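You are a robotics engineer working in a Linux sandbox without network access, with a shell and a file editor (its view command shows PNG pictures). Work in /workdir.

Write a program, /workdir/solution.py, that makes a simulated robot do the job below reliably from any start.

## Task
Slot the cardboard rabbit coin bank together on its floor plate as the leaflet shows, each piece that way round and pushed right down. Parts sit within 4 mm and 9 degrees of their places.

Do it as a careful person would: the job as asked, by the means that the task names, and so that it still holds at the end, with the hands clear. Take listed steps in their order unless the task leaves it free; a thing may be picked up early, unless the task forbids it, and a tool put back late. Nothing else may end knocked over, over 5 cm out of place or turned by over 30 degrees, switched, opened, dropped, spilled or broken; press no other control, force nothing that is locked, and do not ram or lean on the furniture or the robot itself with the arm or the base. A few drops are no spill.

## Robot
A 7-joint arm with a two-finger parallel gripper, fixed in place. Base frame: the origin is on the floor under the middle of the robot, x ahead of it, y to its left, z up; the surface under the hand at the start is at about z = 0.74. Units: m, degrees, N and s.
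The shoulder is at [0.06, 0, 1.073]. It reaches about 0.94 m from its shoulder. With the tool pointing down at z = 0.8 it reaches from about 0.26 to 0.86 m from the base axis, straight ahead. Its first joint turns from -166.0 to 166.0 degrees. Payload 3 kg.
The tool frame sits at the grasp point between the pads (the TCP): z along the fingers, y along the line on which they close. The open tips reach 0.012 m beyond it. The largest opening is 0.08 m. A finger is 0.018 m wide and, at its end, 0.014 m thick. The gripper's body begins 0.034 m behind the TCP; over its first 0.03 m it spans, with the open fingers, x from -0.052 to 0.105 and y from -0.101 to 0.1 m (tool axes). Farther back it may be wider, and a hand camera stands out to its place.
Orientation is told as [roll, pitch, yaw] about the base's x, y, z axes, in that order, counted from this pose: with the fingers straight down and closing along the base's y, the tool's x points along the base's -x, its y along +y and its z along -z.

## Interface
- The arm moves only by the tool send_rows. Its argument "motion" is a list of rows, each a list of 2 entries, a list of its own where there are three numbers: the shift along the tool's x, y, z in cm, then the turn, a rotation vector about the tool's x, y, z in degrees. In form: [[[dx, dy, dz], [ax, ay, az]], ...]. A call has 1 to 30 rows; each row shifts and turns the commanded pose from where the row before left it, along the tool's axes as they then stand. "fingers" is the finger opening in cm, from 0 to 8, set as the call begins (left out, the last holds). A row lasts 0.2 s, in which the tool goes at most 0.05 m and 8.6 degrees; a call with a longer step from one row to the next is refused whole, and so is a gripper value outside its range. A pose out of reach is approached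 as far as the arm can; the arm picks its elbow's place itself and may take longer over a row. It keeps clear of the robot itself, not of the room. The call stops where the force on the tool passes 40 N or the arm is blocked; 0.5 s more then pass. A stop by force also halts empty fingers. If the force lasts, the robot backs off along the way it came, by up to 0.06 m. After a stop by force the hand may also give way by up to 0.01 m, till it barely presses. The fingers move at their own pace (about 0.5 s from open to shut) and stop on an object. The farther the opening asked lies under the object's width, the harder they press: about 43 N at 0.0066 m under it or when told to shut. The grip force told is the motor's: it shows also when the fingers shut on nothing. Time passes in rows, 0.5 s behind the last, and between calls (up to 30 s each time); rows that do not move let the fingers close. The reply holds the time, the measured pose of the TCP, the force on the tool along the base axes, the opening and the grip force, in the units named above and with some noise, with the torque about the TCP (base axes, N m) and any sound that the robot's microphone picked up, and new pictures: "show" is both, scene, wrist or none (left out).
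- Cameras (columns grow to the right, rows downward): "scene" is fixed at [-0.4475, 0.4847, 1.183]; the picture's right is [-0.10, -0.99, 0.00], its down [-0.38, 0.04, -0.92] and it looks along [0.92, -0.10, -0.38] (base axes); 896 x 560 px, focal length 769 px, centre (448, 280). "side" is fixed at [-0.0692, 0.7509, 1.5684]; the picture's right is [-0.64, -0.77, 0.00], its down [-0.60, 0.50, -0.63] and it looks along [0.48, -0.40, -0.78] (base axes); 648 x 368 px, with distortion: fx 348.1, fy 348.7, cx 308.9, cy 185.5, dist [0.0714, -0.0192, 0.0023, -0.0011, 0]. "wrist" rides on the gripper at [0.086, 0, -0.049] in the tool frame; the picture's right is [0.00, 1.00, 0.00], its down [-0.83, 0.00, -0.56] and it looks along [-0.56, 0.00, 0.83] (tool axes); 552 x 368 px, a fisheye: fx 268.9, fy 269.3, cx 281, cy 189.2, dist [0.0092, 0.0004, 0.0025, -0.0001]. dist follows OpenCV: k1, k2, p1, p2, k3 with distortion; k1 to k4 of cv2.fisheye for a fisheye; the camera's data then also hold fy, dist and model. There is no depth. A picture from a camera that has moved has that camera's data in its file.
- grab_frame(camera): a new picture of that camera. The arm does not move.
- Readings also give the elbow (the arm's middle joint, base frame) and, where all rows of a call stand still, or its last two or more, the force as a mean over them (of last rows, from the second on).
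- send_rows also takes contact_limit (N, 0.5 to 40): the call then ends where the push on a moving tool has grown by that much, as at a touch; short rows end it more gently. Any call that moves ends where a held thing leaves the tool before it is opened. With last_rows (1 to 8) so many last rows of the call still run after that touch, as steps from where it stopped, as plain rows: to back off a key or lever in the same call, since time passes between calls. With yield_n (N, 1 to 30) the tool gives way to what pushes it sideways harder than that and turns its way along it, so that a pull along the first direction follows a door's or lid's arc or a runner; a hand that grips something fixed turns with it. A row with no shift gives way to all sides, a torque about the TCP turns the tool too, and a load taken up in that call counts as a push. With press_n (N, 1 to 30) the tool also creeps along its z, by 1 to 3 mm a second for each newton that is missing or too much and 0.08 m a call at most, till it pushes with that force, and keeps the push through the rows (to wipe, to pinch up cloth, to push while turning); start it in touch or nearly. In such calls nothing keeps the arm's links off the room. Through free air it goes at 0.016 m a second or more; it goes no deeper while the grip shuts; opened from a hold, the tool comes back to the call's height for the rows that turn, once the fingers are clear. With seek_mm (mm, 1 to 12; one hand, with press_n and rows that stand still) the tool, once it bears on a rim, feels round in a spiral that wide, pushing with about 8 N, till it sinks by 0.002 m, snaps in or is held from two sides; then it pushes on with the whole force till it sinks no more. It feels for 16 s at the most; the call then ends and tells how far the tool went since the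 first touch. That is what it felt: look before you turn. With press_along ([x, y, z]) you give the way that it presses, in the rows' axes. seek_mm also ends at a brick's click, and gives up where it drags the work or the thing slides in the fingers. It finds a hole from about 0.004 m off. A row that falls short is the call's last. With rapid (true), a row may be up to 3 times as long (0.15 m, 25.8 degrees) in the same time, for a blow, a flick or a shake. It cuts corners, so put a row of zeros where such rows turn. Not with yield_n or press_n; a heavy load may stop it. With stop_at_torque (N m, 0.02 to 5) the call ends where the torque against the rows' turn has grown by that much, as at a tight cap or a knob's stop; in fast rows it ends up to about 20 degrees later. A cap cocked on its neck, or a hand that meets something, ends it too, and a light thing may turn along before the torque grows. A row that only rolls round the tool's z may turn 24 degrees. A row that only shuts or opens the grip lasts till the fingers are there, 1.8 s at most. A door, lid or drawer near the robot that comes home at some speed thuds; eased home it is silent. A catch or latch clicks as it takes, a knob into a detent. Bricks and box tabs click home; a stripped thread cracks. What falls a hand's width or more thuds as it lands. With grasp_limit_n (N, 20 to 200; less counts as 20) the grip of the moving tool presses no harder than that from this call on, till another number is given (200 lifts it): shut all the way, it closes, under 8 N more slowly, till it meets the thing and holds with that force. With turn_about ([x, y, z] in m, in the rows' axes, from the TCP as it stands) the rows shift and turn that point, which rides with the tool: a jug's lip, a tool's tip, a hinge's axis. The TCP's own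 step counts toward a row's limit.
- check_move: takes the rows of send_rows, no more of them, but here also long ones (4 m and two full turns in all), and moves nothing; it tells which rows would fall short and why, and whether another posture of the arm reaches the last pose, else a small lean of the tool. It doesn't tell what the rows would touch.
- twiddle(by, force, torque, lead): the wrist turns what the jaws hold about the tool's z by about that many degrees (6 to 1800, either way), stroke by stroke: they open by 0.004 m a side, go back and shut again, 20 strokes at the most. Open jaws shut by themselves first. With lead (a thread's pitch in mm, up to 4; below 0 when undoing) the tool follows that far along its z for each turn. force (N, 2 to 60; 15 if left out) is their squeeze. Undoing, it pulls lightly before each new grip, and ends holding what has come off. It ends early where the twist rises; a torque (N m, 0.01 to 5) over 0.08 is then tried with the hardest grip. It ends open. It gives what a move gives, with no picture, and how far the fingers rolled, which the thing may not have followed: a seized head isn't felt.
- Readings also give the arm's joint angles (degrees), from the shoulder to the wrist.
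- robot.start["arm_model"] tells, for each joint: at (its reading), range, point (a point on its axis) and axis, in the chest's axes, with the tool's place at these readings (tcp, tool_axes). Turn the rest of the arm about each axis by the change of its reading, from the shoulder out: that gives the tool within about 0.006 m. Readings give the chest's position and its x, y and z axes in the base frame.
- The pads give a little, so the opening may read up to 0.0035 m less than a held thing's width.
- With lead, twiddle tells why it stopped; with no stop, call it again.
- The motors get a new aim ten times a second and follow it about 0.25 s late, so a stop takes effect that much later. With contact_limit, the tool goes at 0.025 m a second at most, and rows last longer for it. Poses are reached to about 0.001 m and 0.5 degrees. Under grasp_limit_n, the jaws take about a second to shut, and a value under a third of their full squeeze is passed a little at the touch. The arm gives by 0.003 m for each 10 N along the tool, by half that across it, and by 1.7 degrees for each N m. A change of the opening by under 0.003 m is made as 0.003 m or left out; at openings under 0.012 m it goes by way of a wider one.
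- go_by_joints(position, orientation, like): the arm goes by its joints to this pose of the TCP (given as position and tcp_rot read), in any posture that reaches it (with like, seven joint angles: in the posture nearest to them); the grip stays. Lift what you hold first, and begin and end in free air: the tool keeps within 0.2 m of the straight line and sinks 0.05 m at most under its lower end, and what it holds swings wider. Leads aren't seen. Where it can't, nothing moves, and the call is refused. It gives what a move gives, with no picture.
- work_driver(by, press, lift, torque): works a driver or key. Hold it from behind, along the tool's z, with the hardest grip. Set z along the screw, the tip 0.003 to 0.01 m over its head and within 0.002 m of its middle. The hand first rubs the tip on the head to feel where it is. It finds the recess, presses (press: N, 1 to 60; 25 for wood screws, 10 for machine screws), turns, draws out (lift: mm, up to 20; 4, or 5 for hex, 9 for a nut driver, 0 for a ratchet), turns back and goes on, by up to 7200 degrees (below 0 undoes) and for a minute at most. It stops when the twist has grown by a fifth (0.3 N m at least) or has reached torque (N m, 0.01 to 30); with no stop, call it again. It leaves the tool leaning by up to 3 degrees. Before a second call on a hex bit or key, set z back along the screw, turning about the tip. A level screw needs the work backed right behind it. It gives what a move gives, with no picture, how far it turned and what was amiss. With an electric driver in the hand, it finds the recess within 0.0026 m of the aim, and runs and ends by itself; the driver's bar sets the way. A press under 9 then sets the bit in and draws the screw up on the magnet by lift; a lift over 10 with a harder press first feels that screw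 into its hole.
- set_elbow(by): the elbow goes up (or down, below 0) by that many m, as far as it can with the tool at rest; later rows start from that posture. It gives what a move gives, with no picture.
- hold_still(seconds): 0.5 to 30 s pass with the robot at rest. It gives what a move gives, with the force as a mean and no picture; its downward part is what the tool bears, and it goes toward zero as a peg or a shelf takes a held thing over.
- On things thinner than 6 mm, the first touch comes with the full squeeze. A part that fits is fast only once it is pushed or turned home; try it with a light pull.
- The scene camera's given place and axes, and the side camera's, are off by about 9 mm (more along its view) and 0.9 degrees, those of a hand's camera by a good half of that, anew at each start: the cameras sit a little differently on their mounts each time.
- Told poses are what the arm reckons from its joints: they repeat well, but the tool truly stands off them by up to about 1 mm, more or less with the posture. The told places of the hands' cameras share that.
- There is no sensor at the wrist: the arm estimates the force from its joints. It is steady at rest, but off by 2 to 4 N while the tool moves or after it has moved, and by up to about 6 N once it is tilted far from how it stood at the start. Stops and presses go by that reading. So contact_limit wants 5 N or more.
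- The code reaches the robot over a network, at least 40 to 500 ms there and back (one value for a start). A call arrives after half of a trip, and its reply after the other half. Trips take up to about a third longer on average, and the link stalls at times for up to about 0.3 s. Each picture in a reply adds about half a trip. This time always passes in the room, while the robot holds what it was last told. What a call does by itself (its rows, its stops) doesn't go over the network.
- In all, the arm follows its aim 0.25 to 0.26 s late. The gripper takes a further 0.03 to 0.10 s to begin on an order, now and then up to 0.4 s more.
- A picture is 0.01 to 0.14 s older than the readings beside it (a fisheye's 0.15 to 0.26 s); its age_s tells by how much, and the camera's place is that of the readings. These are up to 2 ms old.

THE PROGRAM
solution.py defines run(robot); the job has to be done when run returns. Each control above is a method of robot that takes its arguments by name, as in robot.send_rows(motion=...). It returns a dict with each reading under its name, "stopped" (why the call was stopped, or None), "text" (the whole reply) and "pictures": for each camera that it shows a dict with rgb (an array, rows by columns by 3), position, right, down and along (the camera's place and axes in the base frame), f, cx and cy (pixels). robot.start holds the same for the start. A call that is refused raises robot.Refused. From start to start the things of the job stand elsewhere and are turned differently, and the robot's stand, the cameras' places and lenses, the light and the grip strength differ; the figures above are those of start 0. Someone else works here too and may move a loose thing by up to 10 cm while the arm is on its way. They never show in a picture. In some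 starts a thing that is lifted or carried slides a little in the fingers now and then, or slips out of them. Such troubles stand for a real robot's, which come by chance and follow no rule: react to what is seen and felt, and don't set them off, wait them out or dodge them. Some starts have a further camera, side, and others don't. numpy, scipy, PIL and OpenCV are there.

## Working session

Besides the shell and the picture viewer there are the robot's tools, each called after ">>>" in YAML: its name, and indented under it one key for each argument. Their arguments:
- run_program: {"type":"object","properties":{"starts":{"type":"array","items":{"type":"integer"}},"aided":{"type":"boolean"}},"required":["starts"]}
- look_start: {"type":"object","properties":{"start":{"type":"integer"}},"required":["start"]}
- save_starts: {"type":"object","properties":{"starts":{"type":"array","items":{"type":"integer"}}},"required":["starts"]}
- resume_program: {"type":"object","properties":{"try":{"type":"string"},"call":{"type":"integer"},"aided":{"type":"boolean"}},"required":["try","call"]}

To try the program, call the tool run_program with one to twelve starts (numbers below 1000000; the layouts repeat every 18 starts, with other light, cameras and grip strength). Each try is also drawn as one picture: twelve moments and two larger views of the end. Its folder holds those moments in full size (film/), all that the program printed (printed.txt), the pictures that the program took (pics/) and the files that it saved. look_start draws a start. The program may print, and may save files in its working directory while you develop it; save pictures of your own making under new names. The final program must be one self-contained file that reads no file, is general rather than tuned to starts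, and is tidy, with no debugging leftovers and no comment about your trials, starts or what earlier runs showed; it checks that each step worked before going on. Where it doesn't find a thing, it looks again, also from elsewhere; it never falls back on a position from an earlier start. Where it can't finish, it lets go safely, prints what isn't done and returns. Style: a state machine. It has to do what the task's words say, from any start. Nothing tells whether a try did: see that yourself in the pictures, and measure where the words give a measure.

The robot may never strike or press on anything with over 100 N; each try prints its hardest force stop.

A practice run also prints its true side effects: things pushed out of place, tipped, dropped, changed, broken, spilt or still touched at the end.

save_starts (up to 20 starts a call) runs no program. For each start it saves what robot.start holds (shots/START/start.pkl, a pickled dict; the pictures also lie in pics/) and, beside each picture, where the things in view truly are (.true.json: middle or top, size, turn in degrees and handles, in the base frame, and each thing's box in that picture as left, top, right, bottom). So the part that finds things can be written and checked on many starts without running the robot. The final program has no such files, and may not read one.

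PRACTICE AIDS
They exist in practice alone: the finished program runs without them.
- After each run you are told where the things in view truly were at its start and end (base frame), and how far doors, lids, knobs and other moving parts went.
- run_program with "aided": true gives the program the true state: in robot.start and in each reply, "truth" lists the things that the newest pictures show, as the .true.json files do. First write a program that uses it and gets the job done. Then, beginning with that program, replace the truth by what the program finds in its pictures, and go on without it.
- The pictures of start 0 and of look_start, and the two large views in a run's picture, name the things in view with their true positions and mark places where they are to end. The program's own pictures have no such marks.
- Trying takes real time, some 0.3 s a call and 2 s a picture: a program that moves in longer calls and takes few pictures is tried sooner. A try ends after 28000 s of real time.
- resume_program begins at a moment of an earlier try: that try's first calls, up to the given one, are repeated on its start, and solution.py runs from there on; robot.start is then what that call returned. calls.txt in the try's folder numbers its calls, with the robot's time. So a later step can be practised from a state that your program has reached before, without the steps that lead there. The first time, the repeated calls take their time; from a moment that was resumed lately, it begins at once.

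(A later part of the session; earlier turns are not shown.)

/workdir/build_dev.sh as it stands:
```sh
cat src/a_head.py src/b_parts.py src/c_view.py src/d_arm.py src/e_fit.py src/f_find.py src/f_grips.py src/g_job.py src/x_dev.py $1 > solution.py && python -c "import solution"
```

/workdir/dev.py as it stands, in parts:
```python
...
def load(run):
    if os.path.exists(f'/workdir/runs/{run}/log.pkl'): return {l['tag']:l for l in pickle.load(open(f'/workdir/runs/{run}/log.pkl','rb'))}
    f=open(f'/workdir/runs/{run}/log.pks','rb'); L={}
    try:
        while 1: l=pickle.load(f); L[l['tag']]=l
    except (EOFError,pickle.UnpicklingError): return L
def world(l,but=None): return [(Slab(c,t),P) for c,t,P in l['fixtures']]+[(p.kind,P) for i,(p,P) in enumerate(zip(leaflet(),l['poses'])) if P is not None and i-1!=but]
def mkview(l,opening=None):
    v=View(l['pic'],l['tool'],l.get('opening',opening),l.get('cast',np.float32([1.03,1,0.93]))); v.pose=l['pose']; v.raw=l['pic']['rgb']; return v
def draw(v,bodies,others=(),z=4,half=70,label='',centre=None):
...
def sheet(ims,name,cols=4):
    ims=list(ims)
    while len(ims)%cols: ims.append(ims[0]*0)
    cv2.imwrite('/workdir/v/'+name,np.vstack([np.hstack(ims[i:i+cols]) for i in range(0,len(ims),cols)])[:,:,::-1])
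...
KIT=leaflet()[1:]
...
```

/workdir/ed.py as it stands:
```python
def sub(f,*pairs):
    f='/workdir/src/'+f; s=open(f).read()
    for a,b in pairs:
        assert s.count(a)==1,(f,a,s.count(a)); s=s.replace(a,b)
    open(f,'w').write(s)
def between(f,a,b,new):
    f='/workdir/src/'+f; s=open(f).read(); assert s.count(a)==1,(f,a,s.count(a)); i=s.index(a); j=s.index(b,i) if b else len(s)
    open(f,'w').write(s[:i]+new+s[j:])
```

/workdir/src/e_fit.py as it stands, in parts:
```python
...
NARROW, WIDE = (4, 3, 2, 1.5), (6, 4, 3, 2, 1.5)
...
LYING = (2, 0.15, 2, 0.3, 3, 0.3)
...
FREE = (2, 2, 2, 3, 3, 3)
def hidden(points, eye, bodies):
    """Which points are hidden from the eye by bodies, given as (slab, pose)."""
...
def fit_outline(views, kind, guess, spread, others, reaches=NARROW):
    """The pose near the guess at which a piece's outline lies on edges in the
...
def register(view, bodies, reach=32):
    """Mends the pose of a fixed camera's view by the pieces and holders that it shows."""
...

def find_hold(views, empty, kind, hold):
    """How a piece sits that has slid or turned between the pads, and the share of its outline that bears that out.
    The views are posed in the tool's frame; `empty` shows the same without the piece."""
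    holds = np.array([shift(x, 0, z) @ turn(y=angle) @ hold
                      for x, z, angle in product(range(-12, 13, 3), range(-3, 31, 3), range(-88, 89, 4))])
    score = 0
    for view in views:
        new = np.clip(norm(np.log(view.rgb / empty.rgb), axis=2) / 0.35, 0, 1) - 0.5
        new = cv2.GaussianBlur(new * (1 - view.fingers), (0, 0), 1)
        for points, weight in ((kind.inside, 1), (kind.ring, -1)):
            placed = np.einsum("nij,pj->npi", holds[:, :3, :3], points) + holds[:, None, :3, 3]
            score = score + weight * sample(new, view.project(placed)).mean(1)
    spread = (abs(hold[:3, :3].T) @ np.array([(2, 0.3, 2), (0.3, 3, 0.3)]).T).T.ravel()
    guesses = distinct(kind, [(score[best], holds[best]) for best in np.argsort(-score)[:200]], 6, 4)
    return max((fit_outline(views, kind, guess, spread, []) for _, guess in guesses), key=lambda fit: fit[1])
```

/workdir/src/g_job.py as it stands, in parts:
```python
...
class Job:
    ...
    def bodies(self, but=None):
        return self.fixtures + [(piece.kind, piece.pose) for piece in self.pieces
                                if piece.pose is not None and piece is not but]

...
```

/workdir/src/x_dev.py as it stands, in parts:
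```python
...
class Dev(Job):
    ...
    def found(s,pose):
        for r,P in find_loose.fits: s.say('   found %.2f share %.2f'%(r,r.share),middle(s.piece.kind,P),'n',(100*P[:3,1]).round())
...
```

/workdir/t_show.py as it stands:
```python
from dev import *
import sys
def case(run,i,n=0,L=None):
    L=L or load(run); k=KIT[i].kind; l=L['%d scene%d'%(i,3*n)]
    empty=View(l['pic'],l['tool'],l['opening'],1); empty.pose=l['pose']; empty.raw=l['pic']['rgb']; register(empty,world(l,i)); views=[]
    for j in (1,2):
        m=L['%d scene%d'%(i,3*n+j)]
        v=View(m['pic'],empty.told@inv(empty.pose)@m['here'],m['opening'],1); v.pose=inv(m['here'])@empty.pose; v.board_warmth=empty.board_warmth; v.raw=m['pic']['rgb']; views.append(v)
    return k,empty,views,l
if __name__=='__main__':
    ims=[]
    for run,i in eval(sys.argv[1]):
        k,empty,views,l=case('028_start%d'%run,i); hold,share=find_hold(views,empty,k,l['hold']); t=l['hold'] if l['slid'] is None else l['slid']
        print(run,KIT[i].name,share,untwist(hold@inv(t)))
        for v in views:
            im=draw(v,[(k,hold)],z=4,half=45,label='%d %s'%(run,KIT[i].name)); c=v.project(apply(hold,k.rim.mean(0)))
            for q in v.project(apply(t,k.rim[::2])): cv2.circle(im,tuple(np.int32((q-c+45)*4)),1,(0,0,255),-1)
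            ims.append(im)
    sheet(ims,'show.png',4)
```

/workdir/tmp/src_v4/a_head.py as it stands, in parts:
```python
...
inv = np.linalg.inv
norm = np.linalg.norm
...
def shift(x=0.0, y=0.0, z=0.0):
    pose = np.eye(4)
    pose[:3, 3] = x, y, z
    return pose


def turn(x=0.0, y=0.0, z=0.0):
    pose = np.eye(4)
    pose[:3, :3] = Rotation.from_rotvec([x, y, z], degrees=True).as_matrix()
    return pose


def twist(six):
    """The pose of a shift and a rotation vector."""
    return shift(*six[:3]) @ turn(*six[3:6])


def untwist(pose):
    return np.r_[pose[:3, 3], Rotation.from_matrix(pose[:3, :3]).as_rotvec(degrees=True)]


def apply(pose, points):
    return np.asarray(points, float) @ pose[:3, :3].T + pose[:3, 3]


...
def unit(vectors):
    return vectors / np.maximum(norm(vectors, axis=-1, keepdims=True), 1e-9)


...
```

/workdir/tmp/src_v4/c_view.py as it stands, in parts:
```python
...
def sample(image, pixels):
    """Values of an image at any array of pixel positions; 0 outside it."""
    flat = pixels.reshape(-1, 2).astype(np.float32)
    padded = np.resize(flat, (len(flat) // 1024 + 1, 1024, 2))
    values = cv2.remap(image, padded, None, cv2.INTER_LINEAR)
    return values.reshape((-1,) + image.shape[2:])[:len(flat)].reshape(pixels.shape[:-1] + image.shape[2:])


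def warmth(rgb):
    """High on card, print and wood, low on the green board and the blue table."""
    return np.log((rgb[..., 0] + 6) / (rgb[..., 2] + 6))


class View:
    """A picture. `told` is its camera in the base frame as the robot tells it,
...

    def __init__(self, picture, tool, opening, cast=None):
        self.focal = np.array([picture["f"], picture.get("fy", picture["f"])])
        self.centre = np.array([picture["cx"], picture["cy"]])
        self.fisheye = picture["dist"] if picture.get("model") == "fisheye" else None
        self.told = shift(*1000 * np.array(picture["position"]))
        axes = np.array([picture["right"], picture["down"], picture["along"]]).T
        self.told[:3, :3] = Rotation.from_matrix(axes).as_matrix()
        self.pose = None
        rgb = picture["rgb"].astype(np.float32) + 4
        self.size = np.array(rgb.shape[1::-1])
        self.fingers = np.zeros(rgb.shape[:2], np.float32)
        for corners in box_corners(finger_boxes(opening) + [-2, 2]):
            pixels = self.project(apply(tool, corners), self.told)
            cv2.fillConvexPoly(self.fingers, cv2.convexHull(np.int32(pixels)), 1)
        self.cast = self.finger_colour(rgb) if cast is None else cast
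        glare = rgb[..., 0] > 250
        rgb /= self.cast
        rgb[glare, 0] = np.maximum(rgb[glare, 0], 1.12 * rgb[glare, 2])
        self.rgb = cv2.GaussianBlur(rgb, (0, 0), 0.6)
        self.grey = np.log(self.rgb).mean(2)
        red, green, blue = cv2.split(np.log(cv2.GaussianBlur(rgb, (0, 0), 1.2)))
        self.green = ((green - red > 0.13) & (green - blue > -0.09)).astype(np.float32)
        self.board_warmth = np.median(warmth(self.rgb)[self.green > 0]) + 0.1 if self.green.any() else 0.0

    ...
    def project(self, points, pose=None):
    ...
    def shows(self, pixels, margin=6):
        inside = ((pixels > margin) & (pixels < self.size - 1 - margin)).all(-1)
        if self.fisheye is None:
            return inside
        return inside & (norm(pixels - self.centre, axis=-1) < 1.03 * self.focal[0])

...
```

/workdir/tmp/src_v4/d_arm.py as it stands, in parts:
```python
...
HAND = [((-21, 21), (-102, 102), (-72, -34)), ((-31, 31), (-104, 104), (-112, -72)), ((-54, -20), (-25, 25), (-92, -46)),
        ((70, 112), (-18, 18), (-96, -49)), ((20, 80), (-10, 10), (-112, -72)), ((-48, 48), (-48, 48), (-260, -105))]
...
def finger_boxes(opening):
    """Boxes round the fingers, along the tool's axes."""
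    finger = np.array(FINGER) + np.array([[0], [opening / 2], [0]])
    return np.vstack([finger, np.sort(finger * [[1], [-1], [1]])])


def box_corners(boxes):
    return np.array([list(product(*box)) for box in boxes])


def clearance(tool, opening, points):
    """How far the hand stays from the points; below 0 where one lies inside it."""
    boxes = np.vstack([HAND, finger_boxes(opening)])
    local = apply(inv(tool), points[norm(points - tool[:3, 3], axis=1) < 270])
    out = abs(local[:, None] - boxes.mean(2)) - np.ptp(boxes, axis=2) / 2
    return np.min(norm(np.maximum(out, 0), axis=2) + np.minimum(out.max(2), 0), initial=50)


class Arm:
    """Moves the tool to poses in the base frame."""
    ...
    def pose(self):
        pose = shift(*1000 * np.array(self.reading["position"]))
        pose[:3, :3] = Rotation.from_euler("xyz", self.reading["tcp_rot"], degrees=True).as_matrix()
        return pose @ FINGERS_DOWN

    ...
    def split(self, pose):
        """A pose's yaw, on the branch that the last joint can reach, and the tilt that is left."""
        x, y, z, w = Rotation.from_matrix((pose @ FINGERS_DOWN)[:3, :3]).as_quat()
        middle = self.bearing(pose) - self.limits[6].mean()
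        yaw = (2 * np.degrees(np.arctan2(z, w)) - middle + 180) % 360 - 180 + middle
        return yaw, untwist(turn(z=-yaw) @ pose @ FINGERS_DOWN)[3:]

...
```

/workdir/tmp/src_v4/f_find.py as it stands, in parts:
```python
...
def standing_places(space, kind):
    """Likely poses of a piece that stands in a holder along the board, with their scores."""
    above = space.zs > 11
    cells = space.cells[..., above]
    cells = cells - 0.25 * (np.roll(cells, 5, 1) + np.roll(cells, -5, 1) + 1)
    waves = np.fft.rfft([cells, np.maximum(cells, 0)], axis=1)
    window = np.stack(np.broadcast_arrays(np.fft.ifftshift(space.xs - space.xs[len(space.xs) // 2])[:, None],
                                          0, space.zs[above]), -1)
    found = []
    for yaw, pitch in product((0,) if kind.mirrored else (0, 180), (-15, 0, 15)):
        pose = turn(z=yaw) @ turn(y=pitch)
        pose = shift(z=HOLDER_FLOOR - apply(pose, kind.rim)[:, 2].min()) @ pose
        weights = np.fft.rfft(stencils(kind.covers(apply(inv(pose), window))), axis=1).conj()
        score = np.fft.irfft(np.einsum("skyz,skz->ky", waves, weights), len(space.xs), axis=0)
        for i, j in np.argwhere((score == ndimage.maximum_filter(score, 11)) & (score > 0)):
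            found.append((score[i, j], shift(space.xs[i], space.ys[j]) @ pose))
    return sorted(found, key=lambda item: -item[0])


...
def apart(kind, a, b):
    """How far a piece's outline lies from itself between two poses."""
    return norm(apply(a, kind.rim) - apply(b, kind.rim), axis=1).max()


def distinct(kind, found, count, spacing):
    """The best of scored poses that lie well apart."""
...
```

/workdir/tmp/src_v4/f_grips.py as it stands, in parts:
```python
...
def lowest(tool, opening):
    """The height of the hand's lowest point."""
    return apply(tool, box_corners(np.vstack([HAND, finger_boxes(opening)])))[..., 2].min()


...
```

View /workdir/v/show.png

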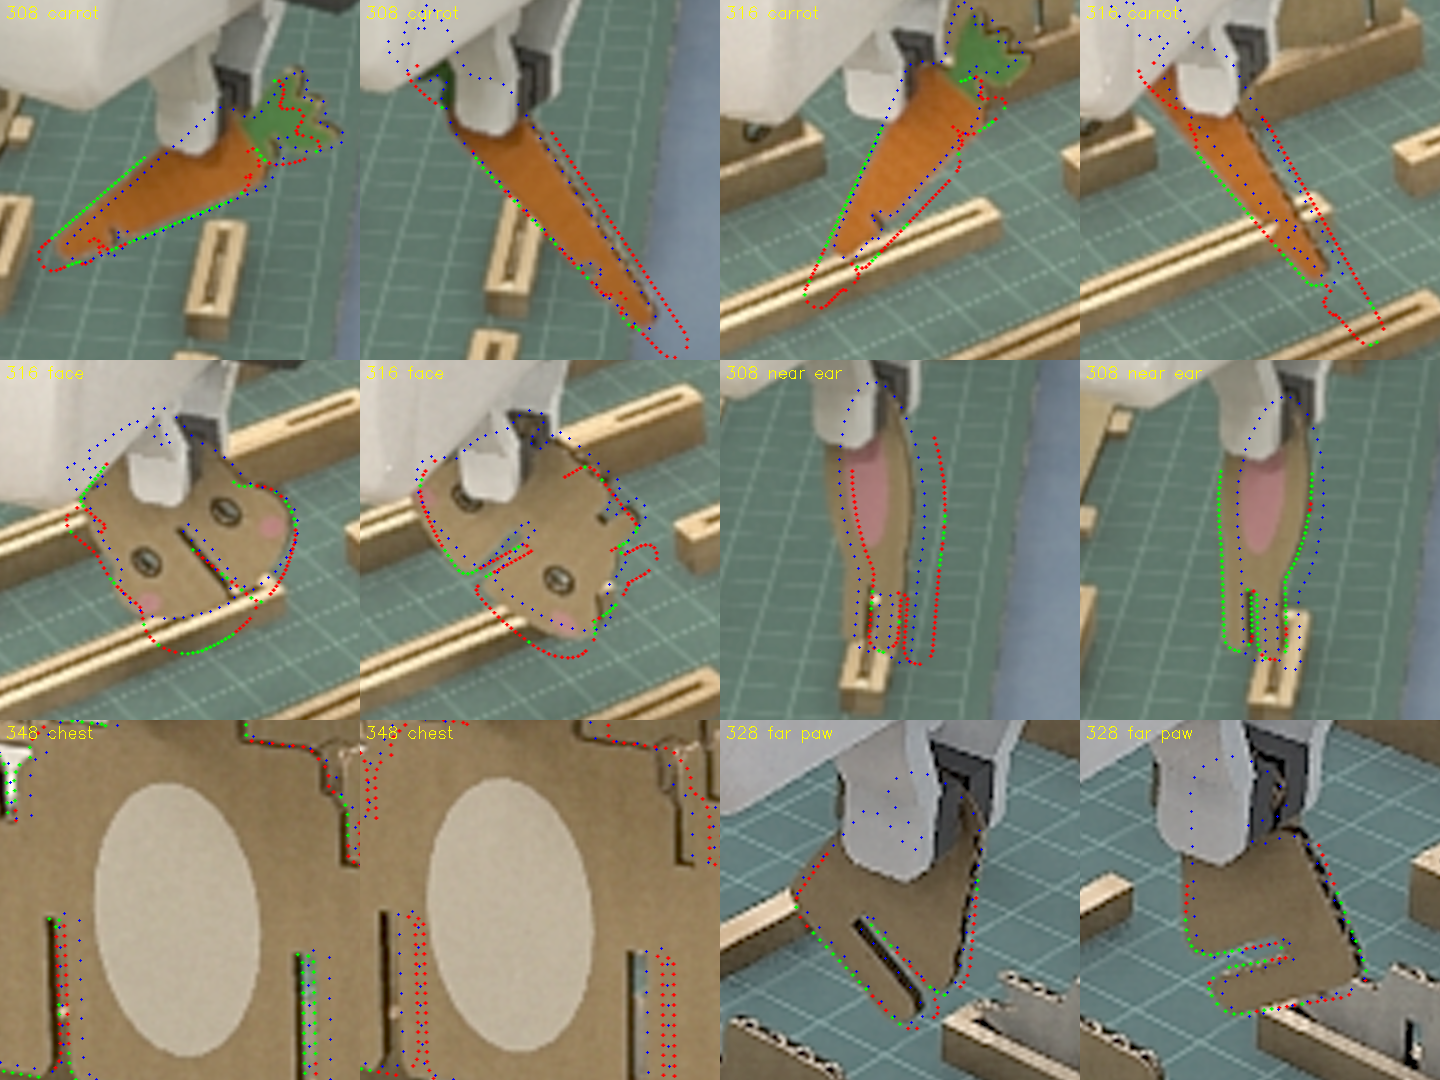

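```bash
cd /workdir && cat > t_reg.py <<'E'
from t_show import *
for run in ('028_start308','028_start316','028_start328','028_start348'):
    L=load(run)
    for i in range(16):
        if '%d scene2'%i not in L: continue
        k,empty,views,l=case(run,i,0,L); t=l['hold'] if l['slid'] is None else l['slid']; m=L['%d scene1'%i]
        out=[]
        for v in views:
            new=np.clip(norm(np.log(v.rgb/empty.rgb),axis=2)/0.35,0,1)-0.5; new=cv2.GaussianBlur(new*(1-v.fingers),(0,0),1)
            d=np.array(list(product(np.arange(-12,12.1,.5),repeat=2)))
            sc=sum(w*sample(new,v.project(apply(t,P))[None]+d[:,None]).mean(1) for P,w in ((k.inside,1),(k.ring,-1)))
            out.append(d[sc.argmax()])
        B=m['tool']@inv(m['here']); cam=B@empty.pose
        tr=[1000*np.array(x['centre']) for x in m['truth'] if 'centre' in x]; pc=apply(m['tool']@t,(k.rim.min(0)+k.rim.max(0))/2); e=min((x-pc for x in tr),key=norm)
        print(run[-3:],'%-10s'%KIT[i].name,'spot',m['here'][:3,3].round(),'off',out[0],out[1],'cam',untwist(inv(empty.told)@cam).round(1),'true-pred',e.round(1))
E
python t_reg.py
```

```text
308 near flank spot [-299. -171.  151.] off [-0.5  2. ] [-1.5  1.5] cam [ 1.4  1.  -3.2 -0.1 -0.6 -0.2] true-pred [-0.3 -0.1 -0.7]
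308 chest      spot [-300. -170.  178.] off [-0.5  1. ] [-0.5  1. ] cam [ 2.6 -1.  -5.2 -0.2 -0.7 -0.2] true-pred [-0.2 -0.4 -1.2]
308 rump       spot [-300. -171.  175.] off [0.5 2. ] [0. 2.] cam [ 7.3 -3.2 -2.9 -0.3 -0.9  0.3] true-pred [ 0.5 -0.5 -0.5]
308 back       spot [-301. -170.  104.] off [1. 3.] [-12.  -1.] cam [ 6.4 -3.2 -4.1 -0.3 -0.8  0.1] true-pred [-0.3 -0.1 -1.1]
308 tail       spot [-300. -170.  133.] off [1. 2.] [-0.5  1. ] cam [ 7.8 -4.5 -3.3 -0.3 -0.9  0.1] true-pred [-0.2 -0.9 -1. ]
308 far foot   spot [-300. -170.  131.] off [-1.   2.5] [-1.  3.] cam [ 3.1 -3.8 -2.5 -0.3 -0.7  0. ] true-pred [-0.8 -0.5 -1.5]
308 near foot  spot [-300. -171.  130.] off [-2.  3.] [-1.   3.5] cam [ 2.8 -2.5  0.4 -0.2 -0.7  0.1] true-pred [ 0.5 -0.3 -2. ]
308 far paw    spot [-300. -170.  120.] off [0. 3.] [ 0.  -0.5] cam [ 6.5 -1.4 -1.2 -0.2 -0.8  0.1] true-pred [-1.3 -0.6  0.4]
308 carrot     spot [-300. -170.  144.] off [-1.5 -1. ] [ 9. 12.] cam [ 3.1 -4.2  3.3 -0.3 -0.7 -0. ] true-pred [1.1 0.1 0.6]
308 far ear    spot [-300. -170.  172.] off [-1.5  0. ] [-2.   0.5] cam [  0.8 -14.4   7.5  -0.7  -0.6  -0.3] true-pred [ 0.6  0.  -1.4]
308 near ear   spot [-301. -170.  172.] off [-3.5  0.5] [-4.   2.5] cam [ -8.9 -13.6  10.4  -0.7  -0.1   0.2] true-pred [ 1.1 -1.3 -1.9]
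316 near flank spot [-300. -170.  150.] off [4. 3.] [11.   5.5] cam [12.6 -0.2  1.9 -0.3  0.9  0.6] true-pred [0.1 0.8 0.1]
316 rump       spot [-300. -171.  176.] off [1.5 3. ] [1.5 6. ] cam [13.7 -0.2  3.3 -0.4  0.8  0.7] true-pred [-1.  -0.1  0.9]
316 tail       spot [-299. -170.  133.] off [3.  5.5] [-0.5  1. ] cam [ 9.5  4.2  3.5 -0.2  1.   0.5] true-pred [-1.3  0.8  0.6]
316 far foot   spot [-299. -170.  130.] off [0.  3.5] [2.5 5.5] cam [10.7 -1.   3.7 -0.4  1.   0.7] true-pred [-0.5  0.2 -3.8]
316 near foot  spot [-300. -170.  131.] off [6. 1.] [0.5 3.5] cam [ 9.6 -0.   4.  -0.4  1.   0.7] true-pred [-1.   0.6 -0.9]
316 far paw    spot [-299. -170.  120.] off [-1.5 10. ] [1.5 1. ] cam [ 9.9  1.3  3.3 -0.3  1.   0.6] true-pred [-0.5  2.1 -0.4]
316 carrot     spot [-300. -170.  145.] off [-6. 12.] [ 3.5 12. ] cam [ 3.5  2.3  7.5 -0.3  1.2  0.7] true-pred [-2.1 -4.3  1. ]
316 face       spot [-301. -170.  142.] off [-1.5  0. ] [-2.5  2. ] cam [ 4.   1.8  9.6 -0.3  1.2  0.8] true-pred [-0.9 -0.6 -0.3]
316 far ear    spot [-300. -171.  172.] off [-1.   0.5] [-0.5  6. ] cam [ 5.2 -3.  11.7 -0.5  1.2  0.8] true-pred [-0.2 -0.5 -0.2]
316 near ear   spot [-300. -171.  172.] off [-0.5 -1. ] [1.  0.5] cam [12.7  1.5 17.4 -0.3  0.8  1.1] true-pred [-0.1  0.7 -0.8]
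328 chest      spot [ 300. -170.  179.] off [-1.  0.] [-0.5  0. ] cam [ -1.1   8.2 -12.1  -0.3  -1.2  -0.6] true-pred [-0.8  0.3 -0. ]
328 rump       spot [ 300. -170.  175.] off [-3.  1.] [-3.   1.5] cam [ -6.9   6.3 -13.1  -0.4  -0.8  -0.5] true-pred [-0.7  0.1 -0.9]
328 back       spot [ 199. -170.  105.] off [1.  1.5] [-4.5  3.5] cam [ -2.5   5.9 -13.6  -0.4  -1.1  -0.7] true-pred [-0.3  0.1 -1.5]
328 tail       spot [ 301. -170.  132.] off [0.5 0.5] [-2.5 -1. ] cam [ -2.9   5.  -13.8  -0.5  -1.1  -0.7] true-pred [ 0.6 -0.5 -0.1]
328 far foot   spot [ 300. -170.  131.] off [-2.  3.] [-0.5  3.5] cam [ -1.9   6.4 -13.3  -0.3  -1.2  -0.5] true-pred [ 0.1 -0.2 -1.6]
328 near foot  spot [ 299. -171.  130.] off [-2.  3.] [-1.5  4.5] cam [ -2.2   7.6 -13.6  -0.3  -1.2  -0.6] true-pred [-0.2  0.6 -1.4]
328 far paw    spot [ 300. -170.  119.] off [-1.5  2.5] [-1.5 -0.5] cam [ -2.4   4.4 -13.8  -0.5  -1.1  -0.6] true-pred [ 0.1  0.3 -1.4]
328 face       spot [ 300. -170.  140.] off [-1.   0.5] [0.  0.5] cam [ -0.2   3.6 -13.3  -0.5  -1.3  -0.5] true-pred [ 0.1  0.5 -2.1]
328 whiskers   spot [ 300. -170.  122.] off [ 0.5 -1. ] [1.5 1.5] cam [ -2.7   2.8 -13.5  -0.6  -1.1  -0.5] true-pred [-0.4  0.5 -0.9]
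348 far flank  spot [-300. -169.  149.] off [ 0. 12.] [-1. 12.] cam [ 3.1 -5.2 -2.6 -0.9  0.4  0.1] true-pred [ -0.   -1.3 -13.4]
348 chest      spot [-300. -169.  179.] off [-2.5  0.5] [-3.5  0.5] cam [-3.3 -1.  -2.8 -0.6  0.9  0.5] true-pred [ 0.1 -0.3  1.2]
348 rump       spot [-300. -170.  183.] off [1.5 0.5] [-1.  1.] cam [ 5.2 -2.5 -2.4 -0.7  0.3  0.4] true-pred [ 0.3 -0.8  0.8]
```

```bash
cd /workdir && python - <<'E'
from ed import *
sub('c_view.py',
('def __init__(self, picture, tool, opening, cast=None):','def __init__(self, picture, tool, opening, cast=None, told=None):'),
('''        self.told[:3, :3] = Rotation.from_matrix(axes).as_matrix()
''','''        self.told[:3, :3] = Rotation.from_matrix(axes).as_matrix()
        self.told = self.told if told is None else told
'''),
('box_corners(finger_boxes(opening) + [-2, 2])','box_corners((finger_boxes if self.fisheye is not None else hand_boxes)(opening) + [-2, 2])'))
sub('d_arm.py',
('''def box_corners(''','''def hand_boxes(opening):
    return np.vstack([HAND, finger_boxes(opening)])


def box_corners('''),
('boxes = np.vstack([HAND, finger_boxes(opening)])','boxes = hand_boxes(opening)'))
sub('f_grips.py',('box_corners(np.vstack([HAND, finger_boxes(opening)]))','box_corners(hand_boxes(opening))'))
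between('e_fit.py','def find_hold(',None,'''def find_hold(views, covers, kind, hold):
    """How a piece sits that has slid or turned between the pads, and the share of its outline that bears that out.
    The views are posed in the tool's frame; `covers` tell where they show other bodies."""
    holds = np.array([shift(x, 0, z) @ turn(y=angle) @ hold
                      for x, z, angle in product(range(-12, 13, 3), range(-3, 31, 3), range(-88, 89, 4))])
    score = 0
    for view, cover in zip(views, covers):
        warm = np.clip((warmth(view.rgb) - view.board_warmth) / 0.25, 0, 1) - 0.5
        warm = cv2.GaussianBlur(warm * (1 - view.fingers) * (1 - cover * (warm > 0)), (0, 0), 1)
        for points, weight in ((kind.inside, 1), (kind.ring, -1)):
            placed = np.einsum("nij,pj->npi", holds[:, :3, :3], points) + holds[:, None, :3, 3]
            score = score + weight * sample(warm, view.project(placed)).mean(1)
    spread = (abs(hold[:3, :3].T) @ np.array([(2, 0.3, 2), (0.3, 3, 0.3)]).T).T.ravel()
    guesses = distinct(kind, [(score[best], holds[best]) for best in np.argsort(-score)[:200]], 8, 4)
    return max((fit_outline(views, kind, guess, spread, []) for _, guess in guesses), key=lambda fit: fit[1])
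''')
E
cat > t_show.py <<'E'
from dev import *
import sys
@cache
def camera(run):
    L=load(run); s=pickle.load(open('shots/%s/start.pkl'%run[-3:],'rb')); a=Arm(type('R',(),dict(start=s))); 
    l=[l for t,l in L.items() if 'draw_nearer' in t or 'survey' in t][0]; B=mkview(l).told@l['E']@inv(l['pose'])
    v=View(s['pictures']['scene'],a.pose,80,1); v.pose=inv(B)@v.told; register(v,world(L['0 inspect0'])); print(run,v.note)
    return B@v.pose,v.board_warmth,L
def case(run,i,n=0):
    cam,bw,L=camera(run); k=KIT[i].kind; views=[]; covers=[]
    for j in (1,2):
        m=L['%d scene%d'%(i,3*n+j)]
        v=View(m['pic'],m['tool'],m['opening'],1,cam); v.pose=m['here']@inv(m['tool'])@cam; covers.append(v.cover(world(m,i))); v.pose=inv(m['tool'])@cam; v.board_warmth=bw; v.raw=m['pic']['rgb']; views.append(v)
    return k,covers,views,m
if __name__=='__main__':
    ims=[]; todo=eval(sys.argv[1]) if sys.argv[1:] else [(r,i) for r in (308,316,328,348) for i in range(16) if '%d scene2'%i in camera('028_start%d'%r)[2]]
    for run,i in todo:
        k,covers,views,l=case('028_start%d'%run,i); hold,share=find_hold(views,covers,k,l['hold']); t=l['hold'] if l['slid'] is None else l['slid']
        print(run,'%-10s %.2f'%(KIT[i].name,share),untwist(hold@inv(t))[[0,2,4]].round(1),'each',[round(fit_outline([v],k,hold,FREE,[])[1],2).item() for v in views])
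        for v in views:
            im=draw(v,[(k,hold)],z=3,half=55,label='%d %s'%(run,KIT[i].name)); c=v.project(apply(hold,k.rim.mean(0)))
            ims.append(im)
    sheet(ims,'show.png',4)
E
time python t_show.py
```

```text
028_start308 (array([ 4.12, -3.98, -3.22, -0.32, -0.77, -0.09]), np.float64(0.6977142857142857), 1478)
028_start316 (array([ 9.71,  2.94,  3.71, -0.23,  0.99,  0.49]), np.float64(0.7415846711548421), 1697)
028_start328 (array([  0.27,   7.58, -11.31,  -0.29,  -1.29,  -0.58]), np.float64(0.7199564980967917), 1527)
028_start348 (array([ 2.98, -3.37, -2.88, -0.83,  0.43,  0.12]), np.float64(0.6815426997245179), 1534)
308 near flank 0.81 [-0.7  0.6 -0.4] each [0.89, 0.84]
308 chest      0.77 [ 0.1  0.9 -0.1] each [0.8, 0.77]
308 rump       0.74 [-0.2  1.5 -0.1] each [0.85, 0.84]
308 back       0.32 [ -3.   21.8 -23.7] each [0.4, 0.19]
308 tail       0.80 [-0.4  0.8  1.2] each [0.79, 0.8]
308 far foot   0.71 [-0.6  1.3 -0.9] each [0.8, 0.7]
308 near foot  0.77 [-0.7  1.5  3.6] each [0.84, 0.73]
308 far paw    0.60 [-2.2  1.1  3.3] each [0.85, 0.7]
308 carrot     0.62 [5.3 4.1 0.7] each [0.82, 0.77]
308 far ear    0.72 [ 0.1  1.8 -0.7] each [0.89, 0.88]
308 near ear   0.73 [-0.1  1.4 -1. ] each [0.84, 0.91]
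316 near flank 0.52 [0.8 2.7 0.7] each [0.63, 0.66]
316 rump       0.35 [-3.5 12.   3.6] each [0.56, 0.55]
316 tail       0.57 [-0.7  1.7 -0.3] each [0.7, 0.9]
316 far foot   0.63 [0.2 5.4 0.7] each [0.84, 0.94]
316 near foot  0.55 [ 0.9  3.4 -4.4] each [0.82, 0.9]
316 far paw    0.47 [-0.2  2.9  0. ] each [0.94, 0.74]
316 carrot     0.47 [ 1.4 11.3  3.1] each [0.61, 0.62]
316 face       0.26 [  8.7  16.3 -22.5] each [0.34, 0.24]
316 far ear    0.53 [ 0.1  2.6 -0.1] each [0.88, 0.87]
316 near ear   0.43 [0.4 3.8 0.1] each [0.88, 0.88]
328 chest      0.77 [ 0.3 -0.4 -0.1] each [0.77, 0.78]
328 rump       0.72 [0.2 0.1 0.1] each [0.91, 0.85]
328 back       0.88 [-0.  -0.2  0.3] each [0.88, 0.85]
328 tail       0.92 [-0.8 -0.6  0.8] each [0.98, 0.98]
328 far foot   0.92 [0.  0.6 0.6] each [0.98, 0.96]
328 near foot  0.98 [ 0.7  0.3 -0.7] each [0.96, 1.0]
328 far paw    0.84 [-0.4 -0.4  0.1] each [0.96, 0.94]
328 face       0.81 [-0.2  0.4  0.5] each [0.93, 0.86]
328 whiskers   0.89 [-0.4 -0.2  2.8] each [0.86, 0.87]
348 far flank  0.65 [-0.9 14.6 -0.3] each [0.79, 0.86]
348 chest      0.62 [ 0.   0.1 -0.4] each [0.63, 0.56]
348 rump       0.61 [ 0.2  0.5 -0.8] each [0.72, 0.72]
real	0m26.376s
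user	0m24.287s
sys	0m1.286s
```

```bash
cd /workdir && python - <<'E'
from ed import *
sub('e_fit.py',
('''    guesses = distinct(kind, [(score[best], holds[best]) for best in np.argsort(-score)[:200]], 8, 4)
    return max((fit_outline(views, kind, guess, spread, []) for _, guess in guesses), key=lambda fit: fit[1])
''','''    found = []
    for _, guess in distinct(kind, [(score[best], holds[best]) for best in np.argsort(-score)[:400]], 16, 4) + [(0, hold)]:
        (front, share), (back, other) = (fit_outline([view], kind, guess, spread, [], WIDE) for view in views)
        doubt = max(apart(kind, front, back) - 4, 0) / 30
        found.append((front @ twist(untwist(inv(front) @ back) / 2), (share + other) / 2 - doubt))
    return max(found, key=lambda fit: fit[1])
'''))
sub('../t_show.py',(",'each',[round(fit_outline([v],k,hold,FREE,[])[1],2).item() for v in views])",",'true',[round(fit_outline([v],k,t,LYING,[],WIDE)[1],2).item() for v in views])"))
E
time python t_show.py | tail -34 | paste - - | sed 's/  */ /g'; python t_show.py "[(308,10),(316,10),(316,12),(316,3),(308,4),(316,7)]" >/dev/null
```

```text
028_start348 (array([ 2.98, -3.37, -2.88, -0.83, 0.43, 0.12]), np.float64(0.6815426997245179), 1534)	308 near flank 0.87 [-0.8 0.6 -0.1] true [0.89, 0.83]
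308 chest 0.79 [-0.2 0.9 -0. ] true [0.8, 0.78]	308 rump 0.89 [-0.2 1.3 -0.4] true [0.86, 0.88]
308 back 0.84 [-0.3 0.1 0.5] true [0.93, 0.61]	308 tail 0.81 [-0.7 0.7 2.4] true [0.8, 0.78]
308 far foot 0.77 [-0.6 1.4 -1.5] true [0.77, 0.67]	308 near foot 0.81 [-0.4 1.7 2.9] true [0.78, 0.7]
308 far paw 0.79 [-1. 0.3 0.7] true [0.85, 0.69]	308 carrot 0.76 [1.3 0.6 0.2] true [0.63, 0.88]
308 far ear 0.89 [-0. 1.5 -0.6] true [0.89, 0.88]	308 near ear 0.87 [-0.5 2. -0.5] true [0.82, 0.89]
316 near flank 0.64 [-0.2 2.7 0.9] true [0.52, 0.6]	316 rump 0.74 [-0.5 1.4 0.1] true [0.78, 0.71]
316 tail 0.82 [0.3 1.7 1.3] true [0.66, 0.92]	316 far foot 0.88 [-0.7 5. 2.5] true [0.82, 0.94]
316 near foot 0.91 [-0.3 2.8 1.4] true [0.88, 0.9]	316 far paw 0.81 [1.3 2.7 1. ] true [0.91, 0.76]
316 carrot 0.60 [ 0.7 10.7 1.7] true [0.56, 0.84]	316 face 0.56 [-0.5 4.3 -0.3] true [0.61, 0.83]
316 far ear 0.88 [-0.2 1.4 -0.1] true [0.88, 0.88]	316 near ear 0.88 [ 0.5 2.1 -0.1] true [0.87, 0.87]
328 chest 0.77 [ 0.2 -0.5 0. ] true [0.75, 0.77]	328 rump 0.87 [ 0.2 0.2 -0.1] true [0.88, 0.84]
328 back 0.87 [ 0.2 -0.2 0.2] true [0.89, 0.85]	328 tail 0.98 [-0.8 -0.5 0.7] true [0.98, 0.98]
328 far foot 0.97 [-0.1 0.6 1.5] true [0.98, 0.96]	328 near foot 0.99 [0.2 0.3 0.7] true [0.96, 1.0]
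328 far paw 0.96 [-0. -0.2 -0.6] true [0.96, 0.94]	328 face 0.89 [0.1 0.5 0.4] true [0.94, 0.86]
328 whiskers 0.83 [ 0. -0.1 1.7] true [0.82, 0.72]	348 far flank 0.82 [-0.7 14.6 -0.4] true [0.29, 0.34]
348 chest 0.61 [ 0. 0.1 -0.5] true [0.64, 0.57]	348 rump 0.65 [ 0.3 0.6 -0.9] true [0.61, 0.72]
real	0m34.322s
user	0m31.867s
sys	0m1.342s
```

View /workdir/v/show.png

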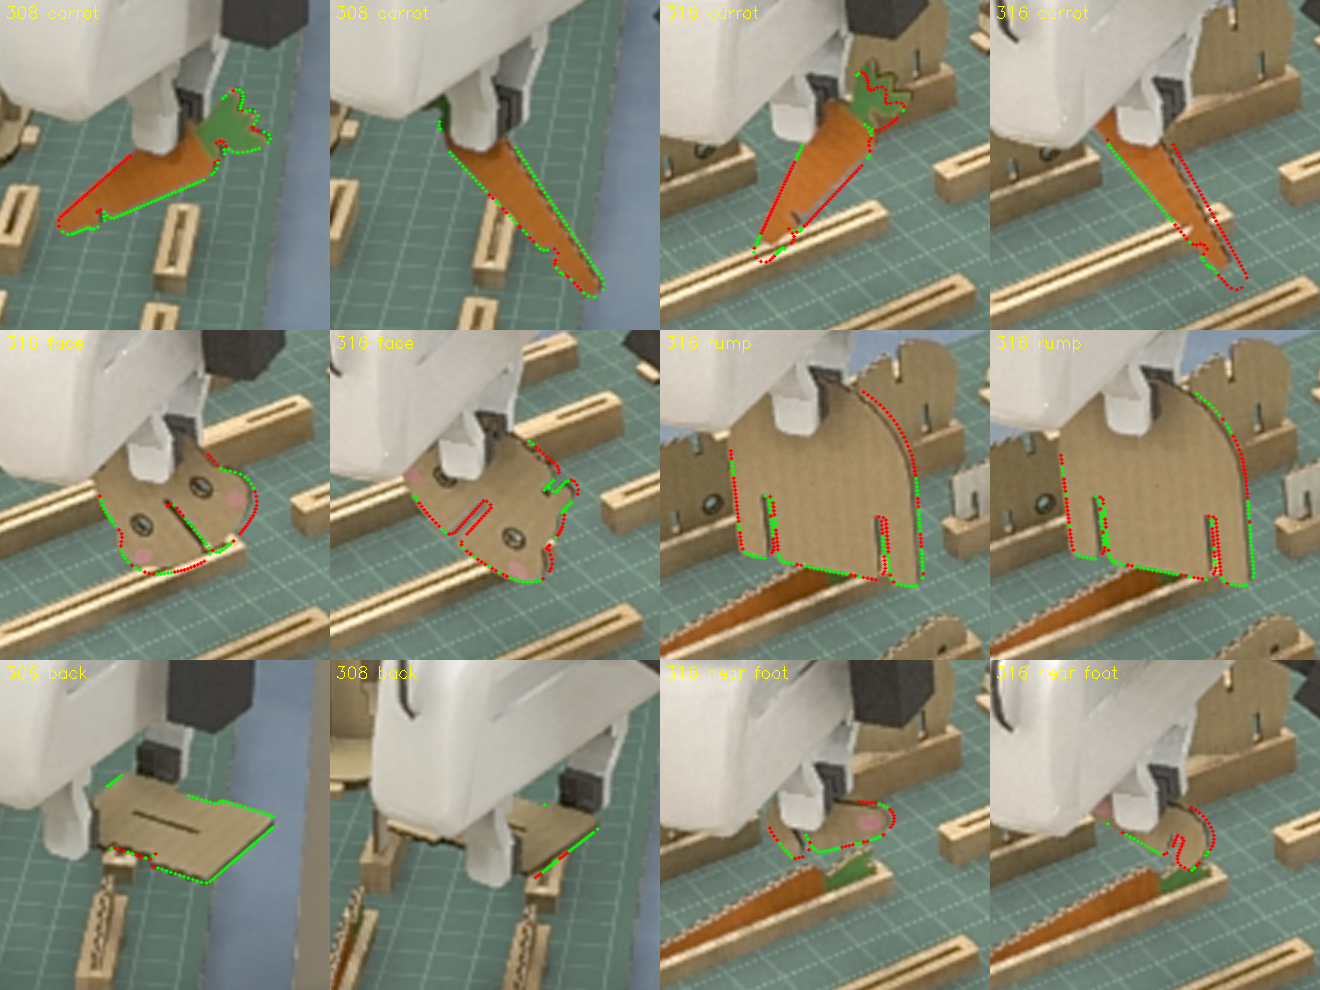

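```bash
cd /workdir && cat > t_like.py <<'E'
from dev import *
import sys
def diffs(before,after,kind,hold,sig):
    eye = apply(inv(hold), before.pose[:3, 3])
    shown = (unit(eye - kind.rim) * kind.outward).sum(1) > 0.2
    shown &= ~hidden(apply(hold, kind.rim + 0.7 * kind.outward), before.pose[:3, 3], [(kind, hold)])
    shown &= before.shows(before.project(apply(hold, kind.rim)))
    walls = (kind.rim[shown] + np.arange(-2, 3)[:, None, None] * kind.along[shown] / 2 + np.array([(0, y, 0) for y in (-1, 0, 1)])[:, None, None,None])
    pixels = before.project(apply(hold, walls))
    out=[]
    for view in (before,after):
        g=sample(view.rgb.sum(2) ** 0.5, pixels); out.append((g[:,sig:]-g[:,:-sig]).ravel())
    return out
res={}
for run in sorted(glob.glob('runs/028_*')):
    run=run[5:]; L=load(run); text=open(f'runs/{run}/log.txt').read()
    for i in range(16):
        if '%d carry0'%i not in L or '%d grasp1'%i not in L: continue
        a,b=L['%d grasp1'%i],L['%d carry0'%i]
        if a['hold'] is None or b['hold'] is None or not np.allclose(a['hold'],b['hold']): continue
        va,vb=mkview(a),mkview(b); va.pose=inv(a['tool'])@va.told@a['E']
        slid='== carry %s\n   call'%KIT[i].name in text and '%d scene0'%i in L and L['%d scene0'%i]['slid'] is not None
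        row=[]
        for sig in (1,3):
            f,s=diffs(va,vb,KIT[i].kind,a['hold'],sig)
            for q in (0,75):
                m=abs(f)>=np.percentile(abs(f),q); row.append(unit(f[m])@unit(s[m]))
        res.setdefault((slid,KIT[i].name.split()[-1]),[]).append(row+[f.std()])
for k in sorted(res): print(k,len(res[k]),(np.max if k[0] else np.min)(res[k],0))
E
python t_like.py
```

```text
Traceback (most recent call last):
  File "/workdir/t_like.py", line 27, in <module>
    m=abs(f)>=np.percentile(abs(f),q); row.append(unit(f[m])@unit(s[m]))
              ~~~~~~~~~~~~~^^^^^^^^^^
IndexError: index -1 is out of bounds for axis 0 with size 0
```

```bash
cd /workdir && sed -i 's/\[:, None, None,None\]/[:, None, None]/' t_like.py && python t_like.py
```

```text
(False, 'back') 3 [0.33 0.47 0.44 0.53 0.62]
(False, 'carrot') 1 [0.96 0.99 0.96 0.99 2.56]
(False, 'chest') 1 [0.88 0.92 0.89 0.92 1.36]
(False, 'ear') 2 [0.44 0.49 0.44 0.48 0.85]
(False, 'face') 1 [0.91 0.95 0.94 0.96 1.79]
(False, 'flank') 4 [0.89 0.95 0.94 0.97 1.26]
(False, 'foot') 1 [-0.1  -0.14 -0.04 -0.04  2.  ]
(False, 'muzzle') 3 [0.79 0.82 0.82 0.84 1.39]
(False, 'paw') 3 [0.07 0.08 0.06 0.04 1.42]
(False, 'whiskers') 3 [0.7  0.89 0.73 0.89 1.54]
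(True, 'carrot') 2 [0.15 0.19 0.15 0.2  2.71]
(True, 'chest') 3 [-0.01 -0.01  0.02  0.05  1.2 ]
(True, 'ear') 2 [-0.03 -0.07 -0.03 -0.07  1.11]
(True, 'face') 2 [-0.    0.03 -0.05 -0.1   1.56]
(True, 'flank') 3 [ 0.02  0.03  0.04 -0.    1.83]
(True, 'foot') 5 [0.42 0.59 0.49 0.66 2.24]
(True, 'paw') 3 [0.13 0.23 0.15 0.32 1.89]
(True, 'rump') 4 [0.17 0.19 0.18 0.2  1.89]
(True, 'tail') 3 [-0.    0.03 -0.11 -0.2   2.31]
```

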